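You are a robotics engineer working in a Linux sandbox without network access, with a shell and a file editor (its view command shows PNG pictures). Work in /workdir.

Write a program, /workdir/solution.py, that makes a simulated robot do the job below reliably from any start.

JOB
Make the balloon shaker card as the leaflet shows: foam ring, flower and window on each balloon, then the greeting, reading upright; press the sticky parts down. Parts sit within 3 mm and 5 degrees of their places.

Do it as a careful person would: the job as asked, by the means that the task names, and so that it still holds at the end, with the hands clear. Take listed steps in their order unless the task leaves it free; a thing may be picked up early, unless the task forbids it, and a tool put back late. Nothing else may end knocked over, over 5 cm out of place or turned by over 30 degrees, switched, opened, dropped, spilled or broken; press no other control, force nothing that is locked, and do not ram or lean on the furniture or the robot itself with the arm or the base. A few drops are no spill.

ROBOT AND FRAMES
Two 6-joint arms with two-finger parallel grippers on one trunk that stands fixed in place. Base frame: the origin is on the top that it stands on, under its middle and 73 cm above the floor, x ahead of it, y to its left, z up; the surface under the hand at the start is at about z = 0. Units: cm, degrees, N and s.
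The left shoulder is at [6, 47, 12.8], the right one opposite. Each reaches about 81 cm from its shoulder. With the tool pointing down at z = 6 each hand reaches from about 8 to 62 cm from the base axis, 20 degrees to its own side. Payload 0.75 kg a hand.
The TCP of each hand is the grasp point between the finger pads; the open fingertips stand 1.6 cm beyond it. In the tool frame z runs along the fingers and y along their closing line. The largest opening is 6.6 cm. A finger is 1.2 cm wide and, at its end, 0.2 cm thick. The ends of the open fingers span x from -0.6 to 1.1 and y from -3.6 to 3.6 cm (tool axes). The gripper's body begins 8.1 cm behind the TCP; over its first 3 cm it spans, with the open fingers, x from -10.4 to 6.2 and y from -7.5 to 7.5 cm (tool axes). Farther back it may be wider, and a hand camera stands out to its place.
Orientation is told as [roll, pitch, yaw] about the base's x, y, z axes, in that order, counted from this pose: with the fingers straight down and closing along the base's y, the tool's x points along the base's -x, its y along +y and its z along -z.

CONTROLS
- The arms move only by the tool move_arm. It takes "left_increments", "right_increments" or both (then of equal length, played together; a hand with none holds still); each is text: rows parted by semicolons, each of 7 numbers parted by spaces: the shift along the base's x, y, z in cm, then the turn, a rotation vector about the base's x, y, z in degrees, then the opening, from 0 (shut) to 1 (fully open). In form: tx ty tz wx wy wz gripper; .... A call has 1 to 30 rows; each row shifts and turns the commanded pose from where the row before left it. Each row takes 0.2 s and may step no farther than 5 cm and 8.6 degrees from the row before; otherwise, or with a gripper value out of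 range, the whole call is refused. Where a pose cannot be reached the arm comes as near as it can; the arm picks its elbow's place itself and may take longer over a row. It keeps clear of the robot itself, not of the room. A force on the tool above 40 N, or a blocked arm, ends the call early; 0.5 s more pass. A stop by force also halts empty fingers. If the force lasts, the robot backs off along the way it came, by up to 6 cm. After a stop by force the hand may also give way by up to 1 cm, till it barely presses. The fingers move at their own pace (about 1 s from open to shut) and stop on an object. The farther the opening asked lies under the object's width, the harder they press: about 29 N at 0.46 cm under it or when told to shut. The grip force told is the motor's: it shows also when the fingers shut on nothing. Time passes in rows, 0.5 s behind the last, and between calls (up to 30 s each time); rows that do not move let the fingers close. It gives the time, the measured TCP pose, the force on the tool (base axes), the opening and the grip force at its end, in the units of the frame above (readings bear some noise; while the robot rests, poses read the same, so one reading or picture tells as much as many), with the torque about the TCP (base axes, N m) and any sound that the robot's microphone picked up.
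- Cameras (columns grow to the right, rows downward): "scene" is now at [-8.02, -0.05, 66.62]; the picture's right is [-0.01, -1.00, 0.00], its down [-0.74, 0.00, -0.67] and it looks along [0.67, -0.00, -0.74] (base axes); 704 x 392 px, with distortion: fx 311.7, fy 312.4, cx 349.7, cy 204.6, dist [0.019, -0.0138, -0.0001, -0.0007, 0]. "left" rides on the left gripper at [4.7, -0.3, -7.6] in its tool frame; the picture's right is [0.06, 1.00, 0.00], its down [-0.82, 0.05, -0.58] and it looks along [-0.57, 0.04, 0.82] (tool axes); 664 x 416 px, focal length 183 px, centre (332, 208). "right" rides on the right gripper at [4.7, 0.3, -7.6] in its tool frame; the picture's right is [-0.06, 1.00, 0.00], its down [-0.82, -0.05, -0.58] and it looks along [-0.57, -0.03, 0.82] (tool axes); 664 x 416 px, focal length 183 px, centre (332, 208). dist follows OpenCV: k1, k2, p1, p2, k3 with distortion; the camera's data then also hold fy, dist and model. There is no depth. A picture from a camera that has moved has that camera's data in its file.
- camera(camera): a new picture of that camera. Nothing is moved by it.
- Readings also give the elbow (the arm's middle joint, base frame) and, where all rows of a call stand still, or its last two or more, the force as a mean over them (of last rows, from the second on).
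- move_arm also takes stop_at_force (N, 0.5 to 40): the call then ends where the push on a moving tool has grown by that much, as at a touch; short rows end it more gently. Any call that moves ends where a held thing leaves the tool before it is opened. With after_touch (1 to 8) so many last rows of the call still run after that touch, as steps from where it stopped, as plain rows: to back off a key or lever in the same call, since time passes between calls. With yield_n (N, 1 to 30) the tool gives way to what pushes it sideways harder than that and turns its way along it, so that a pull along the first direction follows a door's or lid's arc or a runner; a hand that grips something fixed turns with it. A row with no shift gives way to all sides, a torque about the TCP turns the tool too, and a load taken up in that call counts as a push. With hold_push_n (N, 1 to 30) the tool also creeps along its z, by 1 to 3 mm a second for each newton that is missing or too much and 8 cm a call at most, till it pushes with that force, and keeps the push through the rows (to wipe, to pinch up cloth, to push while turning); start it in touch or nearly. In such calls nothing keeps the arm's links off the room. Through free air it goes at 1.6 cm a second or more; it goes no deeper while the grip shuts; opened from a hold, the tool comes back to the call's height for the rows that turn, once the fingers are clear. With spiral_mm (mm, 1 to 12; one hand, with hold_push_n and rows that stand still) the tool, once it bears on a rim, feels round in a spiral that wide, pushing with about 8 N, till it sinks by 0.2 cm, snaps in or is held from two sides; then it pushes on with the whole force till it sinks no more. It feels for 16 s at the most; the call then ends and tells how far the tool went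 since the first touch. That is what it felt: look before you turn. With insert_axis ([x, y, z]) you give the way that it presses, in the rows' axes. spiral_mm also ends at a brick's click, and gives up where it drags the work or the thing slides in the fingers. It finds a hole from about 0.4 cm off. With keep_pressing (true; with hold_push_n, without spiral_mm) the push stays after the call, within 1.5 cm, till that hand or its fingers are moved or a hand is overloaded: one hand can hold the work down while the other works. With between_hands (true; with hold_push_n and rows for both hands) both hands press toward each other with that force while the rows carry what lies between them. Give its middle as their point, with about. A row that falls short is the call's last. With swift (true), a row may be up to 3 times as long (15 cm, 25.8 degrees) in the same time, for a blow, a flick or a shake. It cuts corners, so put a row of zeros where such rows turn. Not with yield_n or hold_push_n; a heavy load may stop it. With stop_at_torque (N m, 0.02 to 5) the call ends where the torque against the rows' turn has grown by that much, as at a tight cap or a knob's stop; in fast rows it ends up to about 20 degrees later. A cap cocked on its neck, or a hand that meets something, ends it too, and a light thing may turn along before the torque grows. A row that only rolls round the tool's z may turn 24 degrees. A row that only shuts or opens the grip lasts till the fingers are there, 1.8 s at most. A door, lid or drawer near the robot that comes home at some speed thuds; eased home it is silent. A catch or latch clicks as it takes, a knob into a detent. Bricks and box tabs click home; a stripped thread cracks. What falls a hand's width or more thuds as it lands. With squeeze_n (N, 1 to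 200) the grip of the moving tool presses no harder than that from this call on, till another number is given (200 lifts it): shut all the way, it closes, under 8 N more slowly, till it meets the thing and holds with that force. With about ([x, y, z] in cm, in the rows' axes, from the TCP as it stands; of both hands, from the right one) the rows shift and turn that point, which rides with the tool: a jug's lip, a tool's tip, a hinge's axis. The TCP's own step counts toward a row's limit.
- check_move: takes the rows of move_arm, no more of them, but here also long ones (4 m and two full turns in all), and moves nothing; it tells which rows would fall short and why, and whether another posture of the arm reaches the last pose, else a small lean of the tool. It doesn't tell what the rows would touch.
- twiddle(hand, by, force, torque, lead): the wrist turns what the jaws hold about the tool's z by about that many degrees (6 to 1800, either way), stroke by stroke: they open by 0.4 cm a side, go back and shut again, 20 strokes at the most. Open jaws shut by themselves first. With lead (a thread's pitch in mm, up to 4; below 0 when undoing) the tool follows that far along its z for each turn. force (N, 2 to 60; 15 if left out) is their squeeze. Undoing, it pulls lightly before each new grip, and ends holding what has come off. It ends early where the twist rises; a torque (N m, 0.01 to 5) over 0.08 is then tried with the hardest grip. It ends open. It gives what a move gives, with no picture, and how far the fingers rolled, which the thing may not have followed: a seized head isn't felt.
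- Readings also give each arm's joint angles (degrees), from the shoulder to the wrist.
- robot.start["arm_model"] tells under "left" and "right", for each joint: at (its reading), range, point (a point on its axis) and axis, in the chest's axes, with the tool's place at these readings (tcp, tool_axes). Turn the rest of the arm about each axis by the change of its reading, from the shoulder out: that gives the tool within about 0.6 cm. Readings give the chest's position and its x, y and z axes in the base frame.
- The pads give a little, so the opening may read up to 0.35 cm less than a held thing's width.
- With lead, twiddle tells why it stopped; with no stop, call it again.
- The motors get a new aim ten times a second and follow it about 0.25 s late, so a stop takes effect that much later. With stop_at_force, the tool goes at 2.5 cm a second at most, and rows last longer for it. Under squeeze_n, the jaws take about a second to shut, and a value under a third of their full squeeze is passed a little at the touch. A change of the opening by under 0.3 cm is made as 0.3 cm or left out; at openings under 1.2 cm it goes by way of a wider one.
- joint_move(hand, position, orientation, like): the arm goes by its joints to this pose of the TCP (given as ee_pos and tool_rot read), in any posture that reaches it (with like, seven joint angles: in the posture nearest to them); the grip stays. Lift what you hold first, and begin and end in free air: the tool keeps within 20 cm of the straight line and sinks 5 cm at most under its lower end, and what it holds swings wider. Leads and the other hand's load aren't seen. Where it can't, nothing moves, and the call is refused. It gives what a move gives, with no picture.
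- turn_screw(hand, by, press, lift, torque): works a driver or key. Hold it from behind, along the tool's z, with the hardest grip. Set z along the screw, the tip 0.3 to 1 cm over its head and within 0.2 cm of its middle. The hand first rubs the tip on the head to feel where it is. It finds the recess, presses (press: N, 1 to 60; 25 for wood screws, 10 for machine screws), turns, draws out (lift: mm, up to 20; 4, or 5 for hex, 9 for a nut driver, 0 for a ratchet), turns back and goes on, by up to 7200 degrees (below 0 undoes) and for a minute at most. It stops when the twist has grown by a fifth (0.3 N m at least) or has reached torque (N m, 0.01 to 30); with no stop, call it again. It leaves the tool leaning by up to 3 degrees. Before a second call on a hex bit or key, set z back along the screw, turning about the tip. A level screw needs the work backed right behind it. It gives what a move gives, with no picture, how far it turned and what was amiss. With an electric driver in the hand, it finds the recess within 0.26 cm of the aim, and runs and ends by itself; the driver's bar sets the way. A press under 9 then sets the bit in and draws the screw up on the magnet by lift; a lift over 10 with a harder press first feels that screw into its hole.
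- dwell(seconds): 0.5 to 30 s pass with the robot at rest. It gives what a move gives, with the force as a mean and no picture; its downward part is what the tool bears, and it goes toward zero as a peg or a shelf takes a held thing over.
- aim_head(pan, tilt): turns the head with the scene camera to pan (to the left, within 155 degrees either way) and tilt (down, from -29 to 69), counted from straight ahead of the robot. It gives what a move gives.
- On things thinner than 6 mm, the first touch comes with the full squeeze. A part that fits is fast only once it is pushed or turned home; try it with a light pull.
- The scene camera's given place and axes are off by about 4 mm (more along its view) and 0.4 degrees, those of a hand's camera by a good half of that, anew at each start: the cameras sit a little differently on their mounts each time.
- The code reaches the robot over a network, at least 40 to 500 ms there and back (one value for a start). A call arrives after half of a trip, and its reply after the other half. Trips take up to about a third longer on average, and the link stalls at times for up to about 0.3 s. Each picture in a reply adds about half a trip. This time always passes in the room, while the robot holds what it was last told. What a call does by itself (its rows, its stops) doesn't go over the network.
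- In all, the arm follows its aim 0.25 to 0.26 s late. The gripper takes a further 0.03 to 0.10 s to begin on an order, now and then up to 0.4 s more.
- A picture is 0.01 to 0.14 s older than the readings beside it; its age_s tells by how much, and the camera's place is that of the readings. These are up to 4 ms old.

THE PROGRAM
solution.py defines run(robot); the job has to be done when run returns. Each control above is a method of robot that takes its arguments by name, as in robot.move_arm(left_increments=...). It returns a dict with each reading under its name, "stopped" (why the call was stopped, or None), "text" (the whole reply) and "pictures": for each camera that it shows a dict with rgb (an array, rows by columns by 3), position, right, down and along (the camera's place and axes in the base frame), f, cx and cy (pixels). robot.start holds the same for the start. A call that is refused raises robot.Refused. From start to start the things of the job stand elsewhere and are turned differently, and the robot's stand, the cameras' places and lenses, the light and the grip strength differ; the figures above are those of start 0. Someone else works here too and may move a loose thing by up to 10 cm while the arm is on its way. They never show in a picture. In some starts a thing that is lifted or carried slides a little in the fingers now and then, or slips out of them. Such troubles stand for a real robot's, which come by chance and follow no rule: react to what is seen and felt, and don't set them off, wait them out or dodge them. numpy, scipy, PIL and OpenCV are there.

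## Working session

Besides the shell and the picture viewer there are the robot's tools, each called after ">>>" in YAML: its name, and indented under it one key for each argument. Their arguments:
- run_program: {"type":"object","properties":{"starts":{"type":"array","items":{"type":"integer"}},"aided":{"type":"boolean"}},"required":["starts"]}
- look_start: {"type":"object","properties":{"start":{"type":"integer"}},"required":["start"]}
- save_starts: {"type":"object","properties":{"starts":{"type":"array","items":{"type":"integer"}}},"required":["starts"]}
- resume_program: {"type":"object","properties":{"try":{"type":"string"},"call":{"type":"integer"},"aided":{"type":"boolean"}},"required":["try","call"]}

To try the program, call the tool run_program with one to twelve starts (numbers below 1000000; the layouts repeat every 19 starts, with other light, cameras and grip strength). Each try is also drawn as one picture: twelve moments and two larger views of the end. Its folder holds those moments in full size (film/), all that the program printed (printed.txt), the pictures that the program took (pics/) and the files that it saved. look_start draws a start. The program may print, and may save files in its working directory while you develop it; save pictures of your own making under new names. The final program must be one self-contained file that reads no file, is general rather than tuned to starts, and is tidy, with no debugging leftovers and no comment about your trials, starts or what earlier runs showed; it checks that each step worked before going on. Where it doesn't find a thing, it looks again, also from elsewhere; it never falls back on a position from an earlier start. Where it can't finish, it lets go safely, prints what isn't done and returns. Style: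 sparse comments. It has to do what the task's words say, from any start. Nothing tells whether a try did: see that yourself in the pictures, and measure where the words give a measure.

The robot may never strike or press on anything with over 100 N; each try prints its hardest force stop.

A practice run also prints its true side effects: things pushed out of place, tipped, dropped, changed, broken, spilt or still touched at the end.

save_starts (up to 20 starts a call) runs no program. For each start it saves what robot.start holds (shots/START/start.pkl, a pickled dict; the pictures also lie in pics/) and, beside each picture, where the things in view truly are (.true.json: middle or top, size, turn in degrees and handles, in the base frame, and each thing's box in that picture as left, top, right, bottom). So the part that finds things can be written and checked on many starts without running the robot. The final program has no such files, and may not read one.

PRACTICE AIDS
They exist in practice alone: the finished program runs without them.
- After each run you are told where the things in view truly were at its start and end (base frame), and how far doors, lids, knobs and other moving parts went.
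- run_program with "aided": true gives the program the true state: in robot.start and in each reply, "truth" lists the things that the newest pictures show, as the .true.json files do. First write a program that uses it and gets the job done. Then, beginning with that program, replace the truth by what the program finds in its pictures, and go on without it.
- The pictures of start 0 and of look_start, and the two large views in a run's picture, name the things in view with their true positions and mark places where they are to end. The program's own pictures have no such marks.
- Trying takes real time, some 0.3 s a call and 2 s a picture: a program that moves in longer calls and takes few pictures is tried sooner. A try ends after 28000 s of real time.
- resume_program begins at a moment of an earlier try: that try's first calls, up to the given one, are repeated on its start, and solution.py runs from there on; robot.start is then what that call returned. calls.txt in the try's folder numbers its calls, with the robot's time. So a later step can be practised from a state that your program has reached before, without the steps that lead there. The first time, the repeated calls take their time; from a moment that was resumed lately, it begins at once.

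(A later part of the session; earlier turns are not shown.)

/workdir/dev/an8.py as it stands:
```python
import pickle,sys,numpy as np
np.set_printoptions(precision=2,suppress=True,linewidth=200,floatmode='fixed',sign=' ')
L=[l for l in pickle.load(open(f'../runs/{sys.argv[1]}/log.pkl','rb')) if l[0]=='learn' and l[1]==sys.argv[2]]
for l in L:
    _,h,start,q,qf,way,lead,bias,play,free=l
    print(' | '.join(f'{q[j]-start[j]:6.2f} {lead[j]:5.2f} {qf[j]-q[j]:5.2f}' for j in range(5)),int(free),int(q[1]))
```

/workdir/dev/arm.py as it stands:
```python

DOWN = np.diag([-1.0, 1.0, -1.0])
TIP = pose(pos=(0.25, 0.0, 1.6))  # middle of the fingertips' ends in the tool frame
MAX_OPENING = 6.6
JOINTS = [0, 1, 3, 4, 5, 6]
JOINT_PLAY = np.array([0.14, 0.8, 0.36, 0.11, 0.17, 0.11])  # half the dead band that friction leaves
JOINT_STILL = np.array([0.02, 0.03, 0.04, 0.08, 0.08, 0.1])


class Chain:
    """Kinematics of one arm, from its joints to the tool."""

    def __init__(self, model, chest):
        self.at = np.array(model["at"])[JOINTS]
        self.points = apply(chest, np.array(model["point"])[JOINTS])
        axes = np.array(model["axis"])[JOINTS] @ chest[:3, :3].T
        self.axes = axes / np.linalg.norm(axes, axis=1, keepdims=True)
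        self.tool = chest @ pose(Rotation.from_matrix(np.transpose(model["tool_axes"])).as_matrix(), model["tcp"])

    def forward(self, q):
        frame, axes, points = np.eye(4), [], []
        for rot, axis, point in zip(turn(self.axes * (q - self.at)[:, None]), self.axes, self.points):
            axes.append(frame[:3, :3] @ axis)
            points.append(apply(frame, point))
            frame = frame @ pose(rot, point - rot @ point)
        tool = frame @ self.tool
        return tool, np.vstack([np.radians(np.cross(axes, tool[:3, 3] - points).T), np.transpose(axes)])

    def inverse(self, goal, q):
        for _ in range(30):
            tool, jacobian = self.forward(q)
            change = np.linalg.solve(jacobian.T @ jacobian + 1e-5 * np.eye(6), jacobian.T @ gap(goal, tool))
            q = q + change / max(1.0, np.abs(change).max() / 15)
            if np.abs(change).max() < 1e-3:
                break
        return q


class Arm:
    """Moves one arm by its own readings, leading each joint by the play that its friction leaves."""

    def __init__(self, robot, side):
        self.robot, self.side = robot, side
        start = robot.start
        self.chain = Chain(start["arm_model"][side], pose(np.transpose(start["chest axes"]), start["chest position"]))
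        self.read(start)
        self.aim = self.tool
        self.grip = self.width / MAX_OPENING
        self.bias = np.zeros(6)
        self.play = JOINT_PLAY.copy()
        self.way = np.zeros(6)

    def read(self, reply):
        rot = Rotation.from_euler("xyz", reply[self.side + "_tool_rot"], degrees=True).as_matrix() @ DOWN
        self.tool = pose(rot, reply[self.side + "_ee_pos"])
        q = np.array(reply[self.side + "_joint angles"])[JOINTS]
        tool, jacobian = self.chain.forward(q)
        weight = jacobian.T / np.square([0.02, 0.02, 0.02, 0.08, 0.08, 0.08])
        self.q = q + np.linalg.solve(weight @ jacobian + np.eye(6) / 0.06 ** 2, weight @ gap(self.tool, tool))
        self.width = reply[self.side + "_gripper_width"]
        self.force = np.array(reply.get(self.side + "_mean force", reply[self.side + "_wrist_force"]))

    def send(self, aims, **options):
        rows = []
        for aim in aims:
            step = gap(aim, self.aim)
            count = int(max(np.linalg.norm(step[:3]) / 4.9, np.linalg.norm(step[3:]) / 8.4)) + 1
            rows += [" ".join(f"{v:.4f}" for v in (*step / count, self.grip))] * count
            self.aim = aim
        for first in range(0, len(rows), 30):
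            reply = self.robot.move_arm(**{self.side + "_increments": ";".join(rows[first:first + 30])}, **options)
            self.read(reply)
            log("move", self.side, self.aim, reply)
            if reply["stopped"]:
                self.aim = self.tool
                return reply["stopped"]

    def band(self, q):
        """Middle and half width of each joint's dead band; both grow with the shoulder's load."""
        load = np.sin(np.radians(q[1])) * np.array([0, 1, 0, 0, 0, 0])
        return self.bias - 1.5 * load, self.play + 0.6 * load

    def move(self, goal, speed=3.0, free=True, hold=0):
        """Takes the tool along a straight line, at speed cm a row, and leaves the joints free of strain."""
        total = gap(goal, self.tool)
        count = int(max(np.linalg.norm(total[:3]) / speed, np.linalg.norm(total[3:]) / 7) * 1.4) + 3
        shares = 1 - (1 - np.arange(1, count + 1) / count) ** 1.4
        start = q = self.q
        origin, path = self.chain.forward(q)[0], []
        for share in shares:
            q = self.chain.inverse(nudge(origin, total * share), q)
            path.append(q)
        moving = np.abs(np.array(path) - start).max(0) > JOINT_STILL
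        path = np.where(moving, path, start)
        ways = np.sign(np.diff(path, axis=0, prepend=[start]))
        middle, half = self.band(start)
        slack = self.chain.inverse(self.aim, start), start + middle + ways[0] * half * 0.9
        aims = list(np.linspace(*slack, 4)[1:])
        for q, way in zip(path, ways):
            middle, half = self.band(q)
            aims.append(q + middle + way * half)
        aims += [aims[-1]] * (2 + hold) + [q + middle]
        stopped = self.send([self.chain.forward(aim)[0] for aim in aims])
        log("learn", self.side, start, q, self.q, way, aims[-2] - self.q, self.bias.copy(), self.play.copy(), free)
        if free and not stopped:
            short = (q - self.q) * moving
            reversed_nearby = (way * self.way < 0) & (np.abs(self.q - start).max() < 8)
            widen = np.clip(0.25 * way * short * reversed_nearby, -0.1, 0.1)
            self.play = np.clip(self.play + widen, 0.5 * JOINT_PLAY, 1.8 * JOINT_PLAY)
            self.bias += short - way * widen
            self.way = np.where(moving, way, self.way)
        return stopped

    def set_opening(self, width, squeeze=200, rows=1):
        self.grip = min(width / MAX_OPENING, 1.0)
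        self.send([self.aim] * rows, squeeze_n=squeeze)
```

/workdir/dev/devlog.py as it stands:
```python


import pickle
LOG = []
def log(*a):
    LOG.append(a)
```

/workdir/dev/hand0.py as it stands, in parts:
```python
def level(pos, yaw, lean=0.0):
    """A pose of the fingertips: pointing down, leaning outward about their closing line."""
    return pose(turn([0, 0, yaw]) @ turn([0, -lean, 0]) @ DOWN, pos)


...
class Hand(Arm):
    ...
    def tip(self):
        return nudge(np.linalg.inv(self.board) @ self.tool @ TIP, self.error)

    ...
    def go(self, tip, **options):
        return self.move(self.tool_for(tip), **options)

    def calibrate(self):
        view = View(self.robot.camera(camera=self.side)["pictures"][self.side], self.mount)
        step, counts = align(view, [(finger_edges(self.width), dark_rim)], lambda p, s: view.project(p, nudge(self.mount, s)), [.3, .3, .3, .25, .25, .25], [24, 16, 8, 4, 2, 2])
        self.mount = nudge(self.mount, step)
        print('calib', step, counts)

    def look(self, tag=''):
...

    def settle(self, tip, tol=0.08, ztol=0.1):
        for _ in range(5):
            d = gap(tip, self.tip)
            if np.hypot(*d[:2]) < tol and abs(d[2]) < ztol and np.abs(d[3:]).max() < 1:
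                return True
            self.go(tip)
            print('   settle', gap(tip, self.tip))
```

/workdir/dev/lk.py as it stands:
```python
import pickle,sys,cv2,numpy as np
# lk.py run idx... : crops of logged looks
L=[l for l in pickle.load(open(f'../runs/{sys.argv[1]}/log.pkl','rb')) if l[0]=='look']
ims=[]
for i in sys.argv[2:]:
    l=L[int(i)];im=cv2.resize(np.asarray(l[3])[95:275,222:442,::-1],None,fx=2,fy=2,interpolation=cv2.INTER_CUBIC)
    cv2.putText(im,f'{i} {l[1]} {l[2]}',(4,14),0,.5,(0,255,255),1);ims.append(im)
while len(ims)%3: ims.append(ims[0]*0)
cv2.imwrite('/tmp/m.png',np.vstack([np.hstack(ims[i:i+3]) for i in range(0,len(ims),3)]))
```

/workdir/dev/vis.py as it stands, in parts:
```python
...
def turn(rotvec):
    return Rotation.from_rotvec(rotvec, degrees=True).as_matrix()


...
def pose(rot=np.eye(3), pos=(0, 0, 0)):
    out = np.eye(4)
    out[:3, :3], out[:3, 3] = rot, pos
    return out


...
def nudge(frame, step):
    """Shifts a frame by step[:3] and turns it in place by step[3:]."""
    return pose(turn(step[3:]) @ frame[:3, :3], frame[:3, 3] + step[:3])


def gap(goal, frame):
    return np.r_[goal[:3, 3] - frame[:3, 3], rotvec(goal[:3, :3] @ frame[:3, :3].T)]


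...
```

```bash
cd /workdir/dev; python - <<'E'
s=open('arm.py').read()
s=s[:s.index('DOWN =')]+'''DOWN = np.diag([-1.0, 1.0, -1.0])
TIP = pose(pos=(0.25, 0.0, 1.6))  # middle of the fingertips' ends in the tool frame
MAX_OPENING = 6.6
JOINTS = [0, 1, 3, 4, 5, 6]
JOINT_PLAY = np.array([0.14, 0.8, 0.33, 0.11, 0.17, 0.11])  # half the dead band that friction leaves
JOINT_SCATTER = np.array([0.06, 0.12, 0.15, 0.1, 0.14, 0.1])
JOINT_SETS = [np.array([n >> j & 1 for j in range(6)], bool) for n in range(1, 64)]


'''+s[s.index('class Chain'):s.index('class Arm')]+'''class Arm:
    """Moves one arm by its own readings, leading each joint by the play that its friction leaves."""

    def __init__(self, robot, side):
        self.robot, self.side = robot, side
        start = robot.start
        self.chain = Chain(start["arm_model"][side], pose(np.transpose(start["chest axes"]), start["chest position"]))
        self.read(start)
        self.aim = self.tool
        self.grip = self.width / MAX_OPENING
        self.bands = np.column_stack([np.zeros(6), JOINT_PLAY])
        self.doubt = np.array([np.diag([0.5, 0.25 * play]) ** 2 for play in JOINT_PLAY])

    def read(self, reply):
        rot = Rotation.from_euler("xyz", reply[self.side + "_tool_rot"], degrees=True).as_matrix() @ DOWN
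        self.tool = pose(rot, reply[self.side + "_ee_pos"])
        q = np.array(reply[self.side + "_joint angles"])[JOINTS]
        tool, jacobian = self.chain.forward(q)
        weight = jacobian.T / np.square([0.02, 0.02, 0.02, 0.08, 0.08, 0.08])
        self.q = q + np.linalg.solve(weight @ jacobian + np.eye(6) / 0.06 ** 2, weight @ gap(self.tool, tool))
        self.width = reply[self.side + "_gripper_width"]
        self.force = np.array(reply.get(self.side + "_mean force", reply[self.side + "_wrist_force"]))

    def send(self, aims, **options):
        rows = []
        for aim in aims:
            step = gap(aim, self.aim)
            count = int(max(np.linalg.norm(step[:3]) / 4.9, np.linalg.norm(step[3:]) / 8.4)) + 1
            rows += [" ".join(f"{v:.4f}" for v in (*step / count, self.grip))] * count
            self.aim = aim
        for first in range(0, len(rows), 30):
            reply = self.robot.move_arm(**{self.side + "_increments": ";".join(rows[first:first + 30])}, **options)
            self.read(reply)
            log("move", self.side, self.aim, reply)
            if reply["stopped"]:
                self.aim = self.tool
                return reply["stopped"]

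    def swing(self, goal):
        """Moves by the joints to a pose in free air, which also makes the commanded pose known."""
        angles = Rotation.from_matrix(goal[:3, :3] @ DOWN).as_euler("xyz", degrees=True)
        like = np.insert(self.chain.inverse(goal, self.q), 2, 0.0)
        self.read(self.robot.joint_move(hand=self.side, position=goal[:3, 3].tolist(), orientation=angles.tolist(),
                                        like=like.tolist()))
        self.aim = goal

    def band(self, q):
        """Middle and half width of each joint's dead band; both grow with the shoulder's load."""
        load = np.sin(np.radians(q[1])) * np.eye(6)[1]
        return self.bands[:, 0] - 1.5 * load, self.bands[:, 1] + 0.6 * load

    def follow(self, path, free=True):
        """Runs the joints through a path and leaves them free of strain; in free air it learns their play."""
        start = self.q
        ways = np.sign(np.diff(path, axis=0, prepend=[start]))
        middle, half = self.band(start)
        aims = list(np.linspace(self.chain.inverse(self.aim, start), start + middle + ways[0] * half * 0.9, 4)[1:])
        for q, way in zip(path, ways):
            middle, half = self.band(q)
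            aims.append(q + middle + way * half)
        aims += [aims[-1], aims[-1], q + middle]
        stopped = self.send([self.chain.forward(aim)[0] for aim in aims])
        log("learn", self.side, start, q, self.q, way, aims[-2] - self.q, self.bands.copy(), None, free)
        self.doubt += np.diag([0.012, 0.003]) ** 2 * (np.abs(q - start).max() + 3) ** 2
        for j in np.flatnonzero(way * (free and not stopped)):
            row = np.array([1, way[j]])
            gain = self.doubt[j] @ row / (row @ self.doubt[j] @ row + JOINT_SCATTER[j] ** 2)
            self.bands[j] += gain * (q[j] - self.q[j])
            self.doubt[j] -= np.outer(gain, row @ self.doubt[j])
        return stopped

    def move(self, goal, speed=3.0, free=True):
        """Takes the tool along a straight line, at speed cm a row."""
        q, path = self.q, []
        origin, total = self.chain.forward(q)[0], gap(goal, self.tool)
        count = int(max(np.linalg.norm(total[:3]) / speed, np.linalg.norm(total[3:]) / 7) * 1.4) + 3
        for share in 1 - np.linspace(1, 0, count + 1)[1:] ** 1.4:
            q = self.chain.inverse(nudge(origin, total * share), q)
            path.append(q)
        return self.follow(np.array(path), free)

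    def trim(self, step, point, tolerance, free=True):
        """Makes a short step of a point of the tool with those joints whose help outweighs their scatter."""
        jacobian = self.chain.forward(self.q)[1]
        jacobian[:3] += np.radians(np.cross(jacobian[3:].T, point - self.tool[:3, 3]).T)
        jacobian, step = jacobian / tolerance[:, None], step / tolerance
        options = []
        for chosen in JOINT_SETS:
            change = np.zeros(6)
            change[chosen] = np.linalg.lstsq(jacobian[:, chosen], step, rcond=None)[0]
            cost = np.square(step - jacobian @ change).sum() + np.square(jacobian * JOINT_SCATTER * chosen).sum()
            options.append((cost, change))
        change = min(options, key=lambda option: option[0])[1]
        count = 3 + int(np.abs(change).max() * 1.5)
        return self.follow(self.q + np.outer(1 - np.linspace(1, 0, count + 1)[1:] ** 1.4, change), free)

    def set_opening(self, width, squeeze=200, rows=1):
        self.grip = min(width / MAX_OPENING, 1.0)
        self.send([self.aim] * rows, squeeze_n=squeeze)
'''
open('arm.py','w').write(s)
s=open('hand0.py').read()
s=s[:s.index('    def settle')]+'''    def step(self, tip, tolerance=(.08, .08, .1, 1, 1, 1), free=True):
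        d = gap(tip, self.tip).reshape(2, 3) @ self.board[:3, :3].T
        self.trim(d.ravel(), (self.tool @ TIP)[:3, 3], np.array(tolerance), free)
        print('   step', gap(tip, self.tip))

    def settle(self, tip, tolerance=(.08, .08, .1, 1, 1, 1)):
        for _ in range(8):
            if (np.abs(gap(tip, self.tip)) < tolerance).all():
                return True
            self.step(tip, tolerance)
'''
open('hand0.py','w').write(s)
E
cat > exp3.py <<'E'


np.set_printoptions(precision=2,suppress=True,linewidth=200)
def run(robot):
    try: run2(robot)
    finally: pickle.dump(LOG,open('log.pkl','wb'))
def run2(robot):
    H={h:Hand(robot,h) for h in('left','right')}
    b=[t for t in robot.start['truth'] if 'board' in t['name']][0]['centre']
    B=pose(pos=(b[0],b[1],0))
    H['right'].swing(level([30,-40,26],45));H['left'].swing(level([30,40,26],-45))
    for h in H.values(): h.board=B;print(gap(h.aim,h.tool))
    a=H['left']
    def tr(*names):
      for name in names:
        t=[t for t in a.truth if name in t['name']]
        if t: print('     TRUTH',name,np.array(t[0]['centre'])-[b[0],b[1],0],t[0]['size'],t[0]['yaw'],t[0]['tilt'],t[0]['foot_top_z'])
    a.go(level([0,12,14],-70));a.calibrate();a.look('survey')
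    def fetch(name,src,dst,zb,zt,dia,yaw,dz,sq):
        a.go(level([*src,4.5],yaw));a.set_opening(min(dia+1.2,6.6));a.look('hover');a.settle(level([*src,3.8],yaw))
        a.settle(level([*src,zb+dz],yaw))
        a.set_opening(0,sq,3);a.look('closed');tr(name)
        off=a.tip[:3,3]-[*src,zb]
        a.go(level([*src,6],yaw),speed=1)
        a.go(level([*dst,5],yaw));a.look('over');tr(name)
        g=np.array([*dst,zt])+off
        a.settle(level(g+[0,0,.5],yaw))
        a.step(level(g,yaw),free=False);print('force',a.force);a.look('down');tr(name)
        a.set_opening(a.width+.5)
        a.go(level(g+[0,0,2],yaw),speed=1);a.look('up');tr(name)
    dst=(-.8,5.3);yaw=-70
    fetch('large',(1.5,15),dst,2.6,1.8,5.6,yaw,.1,3)
    def test():
        t=[t for t in a.truth if 'large' in t['name']][0];d=np.array(t['centre'][:2])-b[:2]
        a.set_opening(6.6);a.settle(level([*d,3],yaw));a.settle(level([*d,2.0],yaw));a.set_opening(0,3,3)
        a.step(level([*d,2.6],yaw),free=False);a.look('tug');tr('large','balloon card')
        a.step(level([*d,2.0],yaw),free=False);a.set_opening(6.4);a.go(level([*d,3.3],yaw));a.look('after');tr('large','balloon card')
    test()
    for depth in (.3,.8,1.6):
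        t=[t for t in a.truth if 'large' in t['name']][0];d=np.array(t['centre'][:2])-b[:2]
        a.set_opening(4.85);a.settle(level([*d,2.7],yaw));a.send([a.aim]*3);f0=a.force;aim=a.aim
        down=[nudge(aim,np.r_[0,0,-z,0,0,0]) for z in np.linspace(0,1.4+depth,8)[1:]]
        a.send(down+down[-1:]*6);print('PRESS',depth,f0,a.force);a.look('press');tr('large')
        a.send(down[::-1]+[aim]);a.go(level([*d,3.3],yaw));a.look('pressed');tr('large','balloon card')
        test()
E
cat vis.py devlog.py arm.py hand0.py exp3.py > ../solution.py
```

```text
(no output)
```

>>> run_program:
  starts: [1]
  aided: true

```text
start 1: the program ran to its end; ended at 185 s after 102 calls; force stops 0; side effects: none; picture: runs/011_start1/film.png
truly, at the start (base frame, cm): large sticky foam ring middle [33.5, 15.5, 2.9], turned -90.0 degrees; gold flower charm middle [25.5, 31.0, 2.8], turned -90.0 degrees; pink balloon window middle [33.5, -23.0, 2.7], turned -90.0 degrees; medium sticky foam ring middle [25.5, -14.5, 2.9], turned -90.0 degrees; purple flower charm middle [33.5, -30.0, 2.8], turned -90.0 degrees; teal balloon window middle [33.5, 24.0, 2.7], turned -90.0 degrees; small sticky foam ring middle [25.5, 23.0, 2.9], turned -90.0 degrees; red flower charm middle [33.5, 31.0, 2.8], turned -90.0 degrees; orange balloon window middle [33.5, -14.5, 2.7], turned -90.0 degrees; blue greeting strip middle [25.5, -25.7, 2.8], turned -90.0 degrees; printed balloon card middle [29.2, 0.5, 1.8], turned -90.0 degrees; shaker card board middle [32.0, 0.5, 1.4], turned -90.0 degrees; shaker card leaflet middle [58.3, -4.8, 13.3], turned -83.0 degrees
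truly, at the end (base frame, cm): large sticky foam ring middle [31.1, 5.8, 2.1], turned -89.0 degrees; gold flower charm middle [25.5, 31.0, 2.8], turned -90.0 degrees; pink balloon window middle [33.5, -23.0, 2.7], turned -90.0 degrees; medium sticky foam ring middle [25.5, -14.5, 2.9], turned -90.0 degrees; purple flower charm middle [33.5, -30.0, 2.8], turned -90.0 degrees; teal balloon window middle [33.5, 24.0, 2.7], turned -90.0 degrees; small sticky foam ring middle [25.5, 23.0, 2.9], turned -90.0 degrees; red flower charm middle [33.5, 31.0, 2.8], turned -90.0 degrees; orange balloon window middle [33.5, -14.5, 2.7], turned -90.0 degrees; blue greeting strip middle [25.5, -25.7, 2.8], turned -90.0 degrees; printed balloon card middle [29.2, 0.5, 1.8], turned -90.0 degrees; shaker card board middle [32.0, 0.5, 1.4], turned -90.0 degrees; shaker card leaflet middle [58.3, -4.8, 13.3], turned -83.0 degrees
TRUTH large [-0.7  5.3  2. ] [5.6, 5.6, 0.5] -90.0 0 [1.8, 2.3]
  look pressed tip [-0.83  5.21  3.31] err [ 0.21  0.27  0.06  1.74 -1.33 -0.63] [186  44  99] w 4.8
     TRUTH large [-0.8  5.4  2.1] [5.6, 5.6, 0.5] -90.0 0 [1.8, 2.3]
     TRUTH balloon card [-2.8  0.   1.8] [17.8, 12.7, 0.1] -90.0 0 [1.7, 1.8]
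   step [-0.03  0.07 -0.01 -0.68 -0.09  0.13]
   step [-0.14  0.22 -0.34  0.34  0.6   0.16]
   step [-0.01 -0.03  0.02 -0.36  0.25 -0.36]
   step [-0.01  0.04  0.06  0.35  0.61  0.06]
  look tug tip [-0.8   5.34  2.52] err [ 0.2   0.25  0.04  1.76 -1.4  -0.73] [135  42 114] w 5.01
     TRUTH large [-0.8  5.3  2.7] [5.6, 5.6, 0.5] -90.0 1 [2.3, 3.0]
     TRUTH balloon card [-2.8  0.1  1.8] [17.8, 12.7, 0.1] -90.0 0 [1.7, 1.8]
   step [ 0.04  0.07  0.09 -0.14  0.51 -0.15]
  look after tip [-0.99  5.54  3.15] err [ 0.18  0.28  0.02  1.65 -1.39 -0.72] [183  48 131] w 6.43
     TRUTH large [-0.8  5.4  2.1] [5.6, 5.6, 0.5] -90.0 0 [1.8, 2.3]
     TRUTH balloon card [-2.8  0.   1.8] [17.8, 12.7, 0.1] -90.0 0 [1.7, 1.8]
   step [ 0.11 -0.09  0.16 -0.24 -0.11 -0.07]
   step [-0.05  0.02  0.02  0.12  0.34  0.05]
PRESS 1.6 [-1.37  2.21 -1.52] [-0.19  1.31 27.12]
  look press tip [-0.54  5.11  2.35] err [ 0.18  0.33  0.04  1.58 -1.19 -0.96] [143   9 124] w 4.82
     TRUTH large [-0.7  5.3  2.1] [5.6, 5.6, 0.5] -90.0 0 [1.8, 2.3]
  look pressed tip [-0.83  5.21  3.26] err [ 0.2   0.28  0.01  1.71 -1.46 -0.69] [167  44 114] w 4.82
     TRUTH large [-0.8  5.4  2.1] [5.6, 5.6, 0.5] -90.0 0 [1.8, 2.3]
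     TRUTH balloon card [-2.8  0.   1.8] [17.8, 12.7, 0.1] -90.0 0 [1.7, 1.8]
   step [-0.    0.01  0.07 -0.38  0.46  0.11]
   step [-0.02 -0.1   0.06 -1.13  0.19  0.08]
   step [-0.04 -0.06  0.02 -1.04  0.22  0.09]
   step [ 0.02 -0.06  0.   -1.04  0.22  0.09]
   step [ 0.02 -0.05 -0.04 -1.04  0.22  0.09]
   step [-0.1   0.14 -0.09 -0.57  0.39  0.1 ]
   step [ 0.01 -0.04 -0.09 -1.    0.13 -0.21]
   step [-0.    0.11  0.   -0.25  0.41 -0.09]
  look tug tip [-0.68  5.34  2.4 ] err [ 0.32  0.33 -0.18  1.53 -2.16 -0.82] [118  43  53] w 5.03
     TRUTH large [-0.7  5.3  2.6] [5.6, 5.6, 0.5] -90.0 2 [2.2, 2.9]
     TRUTH balloon card [-2.8  0.   2.1] [17.8, 12.7, 0.1] -90.0 2 [1.7, 2.5]
   step [ 0.    0.07 -0.1   0.14  0.01 -0.25]
  look after tip [-0.85  5.34  3.54] err [ 0.21  0.31  0.03  1.7  -1.31 -0.69] [217  48 129] w 6.43
     TRUTH large [-0.9  5.3  2.1] [5.6, 5.6, 0.5] -89.0 0 [1.8, 2.3]
     TRUTH balloon card [-2.8  0.   1.8] [17.8, 12.7, 0.1] -90.0 0 [1.7, 1.8]
```

```bash
cd /workdir/dev; grep -v step ../runs/011_start1/printed.txt | sed -e 's/err \[.*\] \[/[/' -e 's/\[[0-9.]*, [0-9.]*, 0.[15]\]//' | cut -c1-110 | head -48; python an8.py 011_start1 left | head -24
```

```text
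[-0.28  0.24  0.48 -0.43 -1.27  0.09]
[-0.41 -0.17  0.6   0.35 -1.06  0.  ]
calib [-0.22  0.12 -0.15 -0.11 -0.03  0.15] [[66. 66.]]
  look survey tip [ 0.24 12.6  13.26] [543  73 136] w 6.59
  look hover tip [ 1.32 14.82  4.55] [322  23  92] w 6.59
  look closed tip [ 1.48 14.96  2.7 ] [255  16  70] w 5.0
     TRUTH large [ 1.5 15.   3.1]  -90.0 0 [2.8, 3.3]
  look over tip [-0.67  5.4   5.2 ] [253  51 125] w 4.96
     TRUTH large [-0.6  5.4  5.6]  -90.0 0 [5.3, 5.8]
force [ 2.8 -4.2  0. ]
  look down tip [-0.92  5.07  1.87] [111  37 116] w 4.96
     TRUTH large [-0.9  5.1  2.2]  -90.0 1 [2.0, 2.5]
  look up tip [-0.82  5.32  3.78] [210  48 125] w 5.47
     TRUTH large [-0.8  5.4  4. ]  -90.0 0 [3.7, 4.2]
  look tug tip [-0.74  5.22  2.75] [164  43  98] w 4.96
     TRUTH large [-0.7  5.2  2.8]  -90.0 1 [2.5, 3.1]
     TRUTH balloon card [-2.8  0.   1.8]  -90.0 0 [1.7, 1.8]
  look after tip [-0.69  5.28  3.32] [213  51 135] w 6.36
     TRUTH large [-0.8  5.3  2.1]  -90.0 0 [1.8, 2.3]
     TRUTH balloon card [-2.8  0.   1.8]  -90.0 0 [1.7, 1.8]
PRESS 0.3 [ 3.53 -4.88  0.46] [ 3.45 -5.03 11.85]
  look press tip [-0.66  5.03  2.33] [149  16 125] w 4.86
     TRUTH large [-0.8  5.3  2.1]  -90.0 0 [1.8, 2.3]
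  look pressed tip [-0.92  5.43  3.24] [173  46  95] w 4.86
     TRUTH large [-0.8  5.4  2.1]  -90.0 0 [1.8, 2.3]
     TRUTH balloon card [-2.8  0.   1.8]  -90.0 0 [1.7, 1.8]
  look tug tip [-0.75  5.4   2.22] [120  41  73] w 4.98
     TRUTH large [-0.8  5.3  2.4]  -90.0 1 [2.1, 2.7]
     TRUTH balloon card [-2.8  0.   2. ]  -90.0 1 [1.7, 2.3]
  look after tip [-0.94  5.31  3.41] [216  49 134] w 6.4
     TRUTH large [-0.8  5.3  2.1]  -89.0 0 [1.8, 2.3]
     TRUTH balloon card [-2.8  0.   1.8]  -90.0 0 [1.7, 1.8]
PRESS 0.8 [-4.81  8.15 -2.9 ] [ 3.11 -5.01 14.32]
  look press tip [-0.54  4.94  2.35] [140   8 120] w 4.8
     TRUTH large [-0.7  5.3  2. ]  -90.0 0 [1.8, 2.3]
  look pressed tip [-0.83  5.21  3.31] [186  44  99] w 4.8
     TRUTH large [-0.8  5.4  2.1]  -90.0 0 [1.8, 2.3]
     TRUTH balloon card [-2.8  0.   1.8]  -90.0 0 [1.7, 1.8]
  look tug tip [-0.8   5.34  2.52] [135  42 114] w 5.01
     TRUTH large [-0.8  5.3  2.7]  -90.0 1 [2.3, 3.0]
     TRUTH balloon card [-2.8  0.1  1.8]  -90.0 0 [1.7, 1.8]
  look after tip [-0.99  5.54  3.15] [183  48 131] w 6.43
     TRUTH large [-0.8  5.4  2.1]  -90.0 0 [1.8, 2.3]
     TRUTH balloon card [-2.8  0.   1.8]  -90.0 0 [1.7, 1.8]
PRESS 1.6 [-1.37  2.21 -1.52] [-0.19  1.31 27.12]
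  look press tip [-0.54  5.11  2.35] [143   9 124] w 4.82
     TRUTH large [-0.7  5.3  2.1]  -90.0 0 [1.8, 2.3]
  look pressed tip [-0.83  5.21  3.26] [167  44 114] w 4.82
 36.44  0.30 -0.16 |  34.49 -0.30  0.86 | -21.27 -0.67  0.34 |   0.04  0.06 -0.17 | -14.56  0.09  0.08 1 15
 -4.61 -0.21  0.22 |   2.09 -0.02 -0.30 |  14.50 -0.17  0.20 |   2.78  0.15  0.12 | -18.26 -0.03 -0.22 1 18
  0.00 -0.02  0.01 |   1.00 -0.24  0.17 |   0.00 -0.44 -0.01 |  -0.76 -0.19  0.19 |  -0.39 -0.12  0.07 1 19
  0.00 -0.01 -0.00 |  -0.18 -2.14  0.14 |   0.00 -0.38 -0.07 |  -0.22 -0.30  0.15 |   0.00 -0.15  0.20 1 19
  0.00 -0.07  0.06 |   0.00 -1.12 -0.03 |   0.00 -0.24 -0.21 |  -0.15  0.03 -0.26 |  -0.22 -0.43  0.35 1 19
  0.00 -0.05  0.04 |   0.00 -1.17  0.02 |   2.48  0.40 -0.55 |   0.16 -0.05  0.21 |  -3.99 -0.40  0.18 1 19
  0.00 -0.07  0.06 |   0.35 -0.29  0.12 |   0.00 -0.19  0.01 |  -0.28 -0.17 -0.01 |   0.49  0.15 -0.12 1 19
 -0.25 -0.27  0.06 |  -2.63 -2.26  0.17 |  -2.94 -0.72  0.18 |   0.32  0.12 -0.10 |   5.87  0.16 -0.04 1 17
  9.65  0.21 -0.07 |  12.06 -0.33 -0.09 | -17.92 -0.47 -0.21 |  -0.14  0.04 -0.18 |   5.22 -0.25  0.39 1 29
  0.00 -0.08  0.08 |   2.03 -0.26 -0.12 |   2.19  0.16  0.10 |   0.62  0.10  0.11 |  -3.95 -0.15 -0.38 1 31
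  0.00 -0.11  0.10 |   0.66 -0.29 -0.03 |   0.00 -0.22  0.05 |  -0.29 -0.22  0.21 |  -0.26  0.06 -0.32 0 31
 -0.23 -0.20 -0.03 |  -1.54 -2.63  0.10 |  -1.53 -0.65  0.11 |   0.22  0.13 -0.01 |   3.20  0.03 -0.09 1 30
  0.00 -0.04  0.04 |   0.96 -0.46  0.13 |   0.00 -0.21 -0.01 |  -0.19 -0.07  0.07 |  -0.35 -0.06 -0.18 1 31
  0.00  0.01  0.00 |   0.00 -1.53 -0.00 |   0.00 -0.14 -0.07 |  -0.17 -0.21  0.17 |   0.00 -0.10  0.04 1 31
  0.00  0.04 -0.03 |   0.00 -1.53  0.00 |   0.00 -0.17 -0.05 |  -0.17 -0.09 -0.03 |   0.17 -0.09  0.11 1 31
  0.00 -0.05  0.06 |   0.00 -1.51 -0.03 |   1.96  0.08  0.09 |   0.14  0.22 -0.13 |  -2.91 -0.07 -0.09 1 31
  0.00 -0.02  0.02 |  -0.70 -2.50 -0.14 |   0.00 -0.20 -0.06 |   0.00  0.05 -0.00 |   0.31  0.30 -0.31 0 30
  0.00  0.01 -0.00 |   0.90 -0.38 -0.01 |   0.00 -0.28  0.02 |  -0.12 -0.08  0.01 |   0.00 -0.08  0.01 0 31
 -0.11 -0.13 -0.07 |  -0.90 -2.80  0.16 |  -1.10 -0.30 -0.32 |   0.23  0.11  0.06 |   2.12  0.02 -0.03 1 30
  0.00 -0.07  0.13 |   0.73 -0.17 -0.29 |   0.00 -0.26  0.14 |   0.24  0.13  0.00 |  -0.15  0.11 -0.22 1 31
  0.00 -0.02  0.08 |   0.21 -0.44  0.14 |   0.00 -0.11 -0.02 |  -0.32 -0.02 -0.08 |   0.00 -0.18  0.20 1 31
  0.00  0.07 -0.01 |  -0.13 -2.49 -0.24 |   0.00 -0.17  0.05 |  -0.13 -0.08  0.03 |  -0.17  0.00 -0.01 1 31
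  0.00  0.01  0.06 |   0.20 -0.40  0.08 |   0.00 -0.19  0.07 |   0.00  0.13 -0.09 |   0.00 -0.05  0.07 1 31
 -0.12 -0.13 -0.01 |  -0.51 -2.56 -0.06 |  -1.03 -0.71  0.26 |   0.23  0.14  0.01 |   0.90 -0.15  0.20 1 30
```

```bash
cd /workdir/dev; python lk.py 011_start1 2 3 8 10 12 14
```

```text
(no output)
```

View /tmp/m.png

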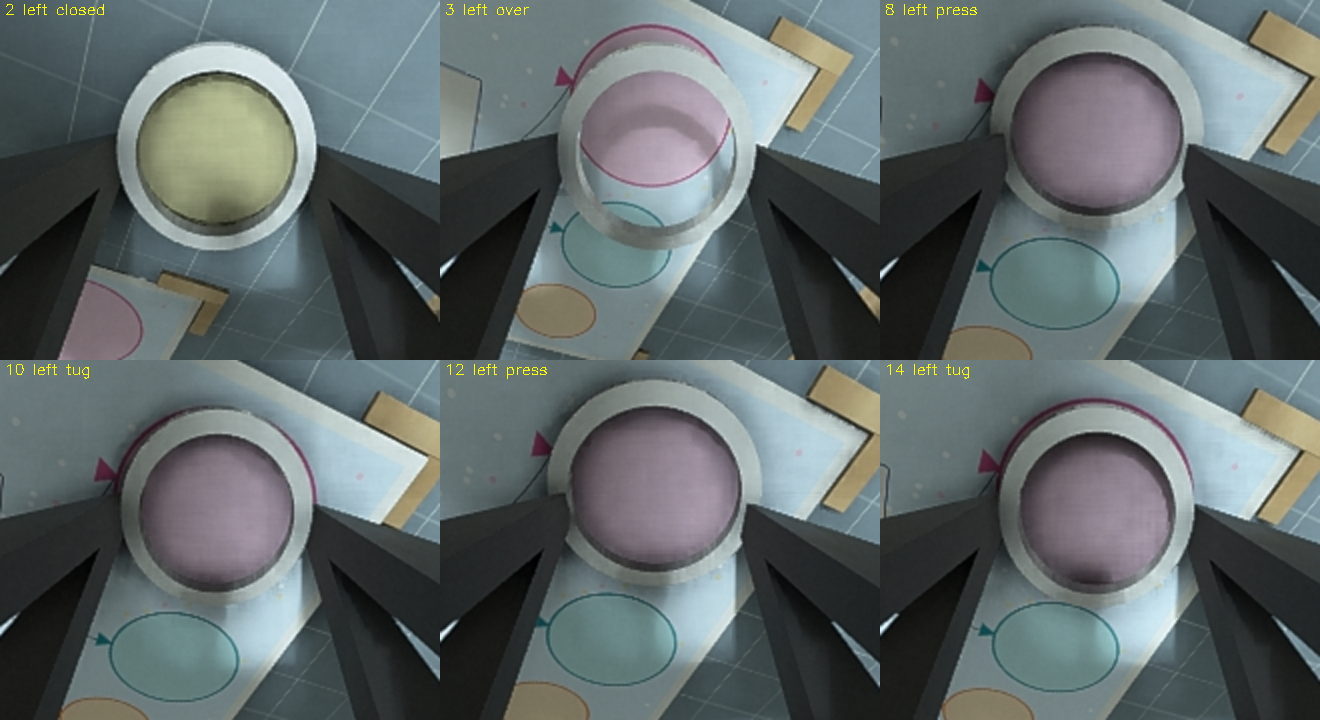

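```bash
cd /workdir/dev; python - <<'E'
import pickle
L=pickle.load(open('../runs/011_start1/log.pkl','rb'))
print({k for l in L if l[0]=='move' for k in l[3]})
s=open('arm.py').read()
s=s.replace('''    def set_opening(''','''    def bear(self, forces, q):
        """Pushes straight down from the joint angles q, with about these forces in turn."""
        levers = -self.chain.forward(q)[1][2]
        middle, half = self.band(q)
        leads = [levers * force / JOINT_STIFFNESS + np.sign(levers) * half * min(force / 3, 1) * (np.abs(levers) > 0.15)
                 for force in forces]
        return self.send([self.chain.forward(q + middle + lead)[0] for lead in leads])

    def set_opening(''')
s=s.replace('JOINT_SETS =','JOINT_STIFFNESS = np.array([12.0, 12.0, 12.0, 3.0, 3.0, 3.0])  # N cm per square degree\nJOINT_SETS =')
open('arm.py','w').write(s)
s=open('exp3.py').read()
s=s[:s.index('    def fetch')]+'''    dst=(-.8,5.3);yaw=-70;src=(1.5,15)
    a.go(level([*src,4.5],yaw));a.look('hover');a.settle(level([*src,3.8],yaw))
    a.settle(level([*src,2.7],yaw))
    a.set_opening(5.3,3,3);a.look('closed');tr('large')
    a.go(level([*src,6],yaw),speed=1)
    a.go(level([*dst,4.5],yaw));a.look('over');tr('large')
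    t=[t for t in a.truth if 'large' in t['name']][0];off=a.tip[:3,3]-np.r_[np.array(t['centre'][:2])-b[:2],t['centre'][2]-.25]
    g=np.array([*dst,1.8])+off
    a.settle(level(g+[0,0,.5],yaw))
    a.step(level(g,yaw),free=False);a.look('down');tr('large')
    a.set_opening(6.3)
    a.go(level(g+[0,0,1.5],yaw),speed=1);a.look('up');tr('large')
    def test():
        t=[t for t in a.truth if 'large' in t['name']][0];d=np.array(t['centre'][:2])-b[:2]
        a.set_opening(6.6);a.settle(level([*d,2.8],yaw));a.settle(level([*d,2.0],yaw));a.set_opening(5.3,3,3)
        a.step(level([*d,2.5],yaw),free=False);a.look('tug');tr('large','balloon card')
        a.step(level([*d,2.0],yaw),free=False);a.set_opening(6.4);a.go(level([*d,3.3],yaw));a.look('after');tr('large')
    test()
    for F in (1.5,3,6,12):
        t=[t for t in a.truth if 'large' in t['name']][0];d=np.array(t['centre'][:2])-b[:2]
        a.set_opening(4.85);a.settle(level([*d,2.7],yaw));a.step(level([*d,2.3],yaw),free=False);a.send([a.aim]*3);f0=a.force;q=a.q;t0=a.tip
        a.bear(list(np.linspace(0,F,6))+[F]*6,q);print('PRESS',F,f0,a.force,gap(a.tip,t0),a.q-q);a.look('press')
        a.bear(np.linspace(F,0,4),q);print('relaxed',a.force,gap(a.tip,t0));a.go(level([*d,3.3],yaw));a.look('pressed');tr('large')
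        test()
'''
open('exp4.py','w').write(s)
E
cat vis.py devlog.py arm.py hand0.py exp4.py > ../solution.py
```

```text
{'right_wrist_force', 'truth', 'pictures', 'stopped', 'left_joint angles', 'right_tool_rot', 'left_ee_pos', 'left_gripper_width', 'chest axes', 'right_joint angles', 'clock', 'right_moment', 'left_mean force', 'right_gripper_width', 'right_finger_force', 'right_elbow', 'text', 'left_finger_force', 'right_mean force', "left joints allow a turn about the tool's z of", 'chest position', 'head pan, tilt', 'right_ee_pos', 'left_moment', 'left_elbow', 'left_tool_rot', 'left_wrist_force'}
```

>>> run_program:
  starts: [1,6]
  aided: true

```text
start 1: the program ran to its end; ended at 262 s after 140 calls; force stops 0; side effects: none; picture: runs/012_start1/film.png
truly, at the start (base frame, cm): large sticky foam ring middle [33.5, 15.5, 2.9], turned -90.0 degrees; gold flower charm middle [25.5, 31.0, 2.8], turned -90.0 degrees; pink balloon window middle [33.5, -23.0, 2.7], turned -90.0 degrees; medium sticky foam ring middle [25.5, -14.5, 2.9], turned -90.0 degrees; purple flower charm middle [33.5, -30.0, 2.8], turned -90.0 degrees; teal balloon window middle [33.5, 24.0, 2.7], turned -90.0 degrees; small sticky foam ring middle [25.5, 23.0, 2.9], turned -90.0 degrees; red flower charm middle [33.5, 31.0, 2.8], turned -90.0 degrees; orange balloon window middle [33.5, -14.5, 2.7], turned -90.0 degrees; blue greeting strip middle [25.5, -25.7, 2.8], turned -90.0 degrees; printed balloon card middle [29.2, 0.5, 1.8], turned -90.0 degrees; shaker card board middle [32.0, 0.5, 1.4], turned -90.0 degrees; shaker card leaflet middle [58.3, -4.8, 13.3], turned -83.0 degrees
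truly, at the end (base frame, cm): large sticky foam ring middle [31.2, 5.7, 2.1], turned -90.0 degrees; gold flower charm middle [25.5, 31.0, 2.8], turned -90.0 degrees; pink balloon window middle [33.5, -23.0, 2.7], turned -90.0 degrees; medium sticky foam ring middle [25.5, -14.5, 2.9], turned -90.0 degrees; purple flower charm middle [33.5, -30.0, 2.8], turned -90.0 degrees; teal balloon window middle [33.5, 24.0, 2.7], turned -90.0 degrees; small sticky foam ring middle [25.5, 23.0, 2.9], turned -90.0 degrees; red flower charm middle [33.5, 31.0, 2.8], turned -90.0 degrees; orange balloon window middle [33.5, -14.5, 2.7], turned -90.0 degrees; blue greeting strip middle [25.5, -25.7, 2.8], turned -90.0 degrees; printed balloon card middle [29.2, 0.5, 1.8], turned -90.0 degrees; shaker card board middle [32.0, 0.5, 1.4], turned -90.0 degrees; shaker card leaflet middle [58.3, -4.8, 13.3], turned -83.0 degrees
 41 117] w 4.82
relaxed [ 3.8 -4.7  0.2] [-0.04  0.06  0.02  0.08 -0.17 -0.18]
  look pressed tip [-0.79  5.15  3.37] err [ 0.24  0.32  0.02  1.6  -1.44 -0.74] [187  45 129] w 4.82
     TRUTH large [-0.8  5.2  2.1] [5.6, 5.6, 0.5] -90.0 0 [1.8, 2.3]
   step [-0.   -0.03  0.12 -0.61 -0.11  0.14]
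   step [-0.03 -0.07 -0.01 -0.54  0.03 -0.16]
   step [-0.09 -0.05 -0.04 -0.6  -0.1  -0.06]
   step [-0.02  0.   -0.02 -0.41 -0.35  0.04]
   step [ 0.07 -0.18  0.31 -0.65 -0.54 -0.17]
  look tug tip [-0.86  5.33  2.1 ] err [ 0.26  0.26 -0.07  1.47 -1.84 -0.93] [ 99  39 115] w 5.32
     TRUTH large [-0.8  5.2  2.3] [5.6, 5.6, 0.5] -90.0 1 [1.9, 2.6]
     TRUTH balloon card [-2.8  0.   1.9] [17.8, 12.7, 0.1] -90.0 1 [1.7, 2.1]
   step [ 0.04 -0.13 -0.13 -0.51 -0.15  0.02]
  look after tip [-0.87  5.27  3.5 ] err [ 0.21  0.3   0.03  1.71 -1.44 -0.72] [211  50 135] w 6.43
     TRUTH large [-0.8  5.2  2.1] [5.6, 5.6, 0.5] -90.0 0 [1.8, 2.3]
   step [-0.03 -0.16  0.21 -1.02 -0.96 -0.31]
   step [-0.06 -0.05 -0.13 -0.6  -0.7   0.01]
   step [ 0.06 -0.06  0.11 -0.78 -1.09 -0.  ]
   step [-0.03  0.09 -0.09 -0.46 -1.08 -0.09]
   step [-0.06 -0.01 -0.09 -0.94 -0.61 -0.2 ]
   step [-0.03 -0.11 -0.06 -0.69 -0.41 -0.29]
PRESS 12 [-1.7   3.51 -0.73] [-2.52  3.02 11.32] [-0.01  0.05 -0.07  0.17 -0.14 -0.3 ] [ 0.08  0.01  0.12 -0.22 -0.08 -0.11]
  look press tip [-0.79  5.29  2.34] err [ 0.21  0.25  0.06  1.69 -1.31 -0.71] [141  41 117] w 4.82
relaxed [-4.8  7.9 -2.2] [-0.03 -0.01  0.01  0.08  0.17 -0.09]
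  look pressed tip [-0.78  5.16  3.16] err [ 0.21  0.26  0.06  1.71 -1.42 -0.68] [160  45 121] w 4.82
     TRUTH large [-0.8  5.2  2.1] [5.6, 5.6, 0.5] -90.0 0 [1.8, 2.3]
   step [ 0.05 -0.11 -0.09 -0.62 -0.1   0.08]
   step [ 0.02 -0.09 -0.14 -0.62 -0.1   0.08]
   step [-0.08  0.04 -0.12 -0.18  0.16  0.19]
   step [-0.06  0.05  0.06 -0.14  0.08 -0.11]
   step [-0.05 -0.08  0.08 -0.77 -0.26 -0.03]
   step [-0.06 -0.08  0.07 -0.77 -0.26 -0.03]
   step [ 0.01 -0.04  0.02 -0.7  -0.44 -0.03]
   step [ 0.03  0.03 -0.07 -0.17 -0.15 -0.01]
  look tug tip [-0.83  5.24  2.22] err [ 0.2   0.33 -0.29  1.54 -2.8  -0.77] [66 42 62] w 5.33
     TRUTH large [-0.8  5.1  2.6] [5.6, 5.6, 0.5] -90.0 2 [2.3, 3.0]
     TRUTH balloon card [-2.8  0.   2.2] [17.8, 12.7, 0.1] -90.0 2 [1.7, 2.6]
   step [ 0.04 -0.05  0.13  0.53  0.16 -0.29]
  look after tip [-0.8   5.15  3.51] err [ 0.21  0.36  0.01  1.61 -1.38 -0.8 ] [233  45 141] w 6.43
     TRUTH large [-0.8  5.2  2.1] [5.6, 5.6, 0.5] -90.0 0 [1.8, 2.3]

start 6: the program ran to its end; ended at 235 s after 129 calls; force stops 0; side effects: none; picture: runs/012_start6/film.png
truly, at the start (base frame, cm): large sticky foam ring middle [33.5, 15.5, 2.9], turned -90.0 degrees; gold flower charm middle [25.5, 31.0, 2.8], turned -90.0 degrees; pink balloon window middle [33.5, -23.0, 2.7], turned -90.0 degrees; medium sticky foam ring middle [25.5, -14.5, 2.9], turned -90.0 degrees; purple flower charm middle [33.5, -30.0, 2.8], turned -90.0 degrees; teal balloon window middle [33.5, 24.0, 2.7], turned -90.0 degrees; small sticky foam ring middle [25.5, 23.0, 2.9], turned -90.0 degrees; red flower charm middle [33.5, 31.0, 2.8], turned -90.0 degrees; orange balloon window middle [33.5, -14.5, 2.7], turned -90.0 degrees; blue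 greeting strip middle [25.5, -25.7, 2.8], turned -90.0 degrees; printed balloon card middle [29.2, 0.5, 1.8], turned -90.0 degrees; shaker card board middle [32.0, 0.5, 1.4], turned -90.0 degrees; shaker card leaflet middle [60.3, -2.6, 13.3], turned -92.0 degrees; yellow t-shirt middle [33.5, 51.6, 2.8], its own corners (two of the hem, then the upper outer ends) [[39.8, 49.8, 0.2], [36.9, 58.5, 0.2], [33.9, 61.2, 0.1], [37.9, 43.4, 0.1]], the middle of its top edge [23.5, 53.7, 0.2], 21% lying open
truly, at the end (base frame, cm): large sticky foam ring middle [31.0, 5.9, 2.3], turned -90.0 degrees; gold flower charm middle [25.5, 31.0, 2.8], turned -90.0 degrees; pink balloon window middle [33.5, -23.0, 2.7], turned -90.0 degrees; medium sticky foam ring middle [25.5, -14.5, 2.9], turned -90.0 degrees; purple flower charm middle [33.5, -30.0, 2.8], turned -90.0 degrees; teal balloon window middle [33.5, 24.0, 2.7], turned -90.0 degrees; small sticky foam ring middle [25.5, 23.0, 2.9], turned -90.0 degrees; red flower charm middle [33.5, 31.0, 2.8], turned -90.0 degrees; orange balloon window middle [33.5, -14.5, 2.7], turned -90.0 degrees; blue greeting strip middle [25.5, -25.7, 2.8], turned -90.0 degrees; printed balloon card middle [29.1, 0.5, 1.9], turned -90.0 degrees; shaker card board middle [32.0, 0.5, 1.4], turned -90.0 degrees; shaker card leaflet middle [60.3, -2.6, 13.3], turned -92.0 degrees
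 -0.38 -0.29 -0.3 ]
PRESS 6 [-1.37  3.62 -1.78] [ 1.07 -1.66  8.64] [-0.04  0.08 -0.13  0.07 -0.18 -0.1 ] [ 0.08 -0.02  0.3  -0.2  -0.22  0.02]
  look press tip [-0.92  5.48  2.33] err [ 0.33  0.89 -0.06  2.77  0.68 -3.6 ] [138  35  92] w 4.88
relaxed [-4.9  9.1 -3.4] [-0.06  0.14  0.01  0.42  0.21 -0.1 ]
  look pressed tip [-0.89  5.29  3.13] err [ 0.32  0.88 -0.1   2.76  0.53 -3.63] [166  43  95] w 4.88
     TRUTH large [-0.9  5.4  2.1] [5.6, 5.6, 0.5] -90.0 0 [1.8, 2.3]
   step [ 0.04 -0.07  0.13 -0.67 -0.1  -0.06]
   step [-0.01  0.   -0.13 -0.23  0.17 -0.06]
   step [-0.01 -0.02 -0.05 -0.23  0.17 -0.06]
   step [ 0.09 -0.13 -0.09 -0.73 -0.22 -0.07]
   step [-0.04  0.03 -0.06 -0.29  0.04 -0.06]
   step [ 0.06 -0.03 -0.07  0.06 -0.04 -0.16]
  look tug tip [-0.95  5.46  2.55] err [ 0.32  0.91 -0.12  2.59  0.37 -3.81] [135  45 129] w 5.28
     TRUTH large [-0.9  5.4  2.1] [5.6, 5.6, 0.5] -90.0 0 [1.8, 2.3]
     TRUTH balloon card [-2.8  0.   1.8] [17.8, 12.7, 0.1] -90.0 0 [1.7, 1.8]
   step [ 0.08 -0.04 -0.32  0.37  0.05 -0.07]
  look after tip [-1.04  5.56  3.07] err [ 0.28  0.89 -0.08  2.7   0.49 -3.74] [179  34 132] w 6.36
     TRUTH large [-0.8  5.4  2.1] [5.6, 5.6, 0.5] -90.0 0 [1.8, 2.3]
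   step [-0.02 -0.03  0.12 -0.3   0.27 -0.04]
   step [-0.06  0.1   0.04  0.08  0.41 -0.14]
   step [ 0.    0.02  0.03  0.02  0.28 -0.14]
   step [ 0.04  0.   -0.04 -0.13  0.11 -0.04]
PRESS 12 [ 4.21 -8.58  1.52] [ 1.83 -4.01 12.04] [-0.07  0.01 -0.03 -0.34 -0.22 -0.3 ] [ 0.07 -0.37  0.71 -0.   -0.79 -0.28]
  look press tip [-0.87  5.4   2.31] err [ 0.33  0.88 -0.08  2.74  0.38 -3.59] [118  43 116] w 4.88
relaxed [-5.7  9.  -2.9] [-0.1   0.15  0.03  0.17 -0.18  0.26]
  look pressed tip [-0.79  5.37  3.11] err [ 0.28  0.89 -0.1   2.81  0.54 -3.68] [151  45  98] w 4.88
     TRUTH large [-0.9  5.4  2.1] [5.6, 5.6, 0.5] -90.0 0 [1.8, 2.3]
   step [ 0.09 -0.23 -0.06 -0.29 -0.38 -0.11]
   step [ 0.04  0.04 -0.08  0.43 -0.33 -0.  ]
   step [ 0.07 -0.07 -0.04 -0.13 -0.54  0.09]
   step [ 0.01 -0.02 -0.05  0.37 -0.15  0.09]
  look tug tip [-0.8   5.44  2.33] err [ 0.39  0.91 -0.33  2.48 -0.35 -3.94] [110  45  56] w 5.32
     TRUTH large [-0.9  5.3  2.6] [5.6, 5.6, 0.5] -91.0 2 [2.2, 3.0]
     TRUTH balloon card [-2.8  0.   2.1] [17.8, 12.7, 0.1] -90.0 2 [1.7, 2.5]
   step [ 0.06 -0.11 -0.04  0.35  0.3  -0.12]
  look after tip [-0.95  5.43  3.32] err [ 0.35  0.88 -0.31  2.27 -0.36 -4.11] [120  50 124] w 6.4
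     TRUTH large [-1.   5.4  2.3] [5.6, 5.6, 0.5] -90.0 1 [2.0, 2.6]
```

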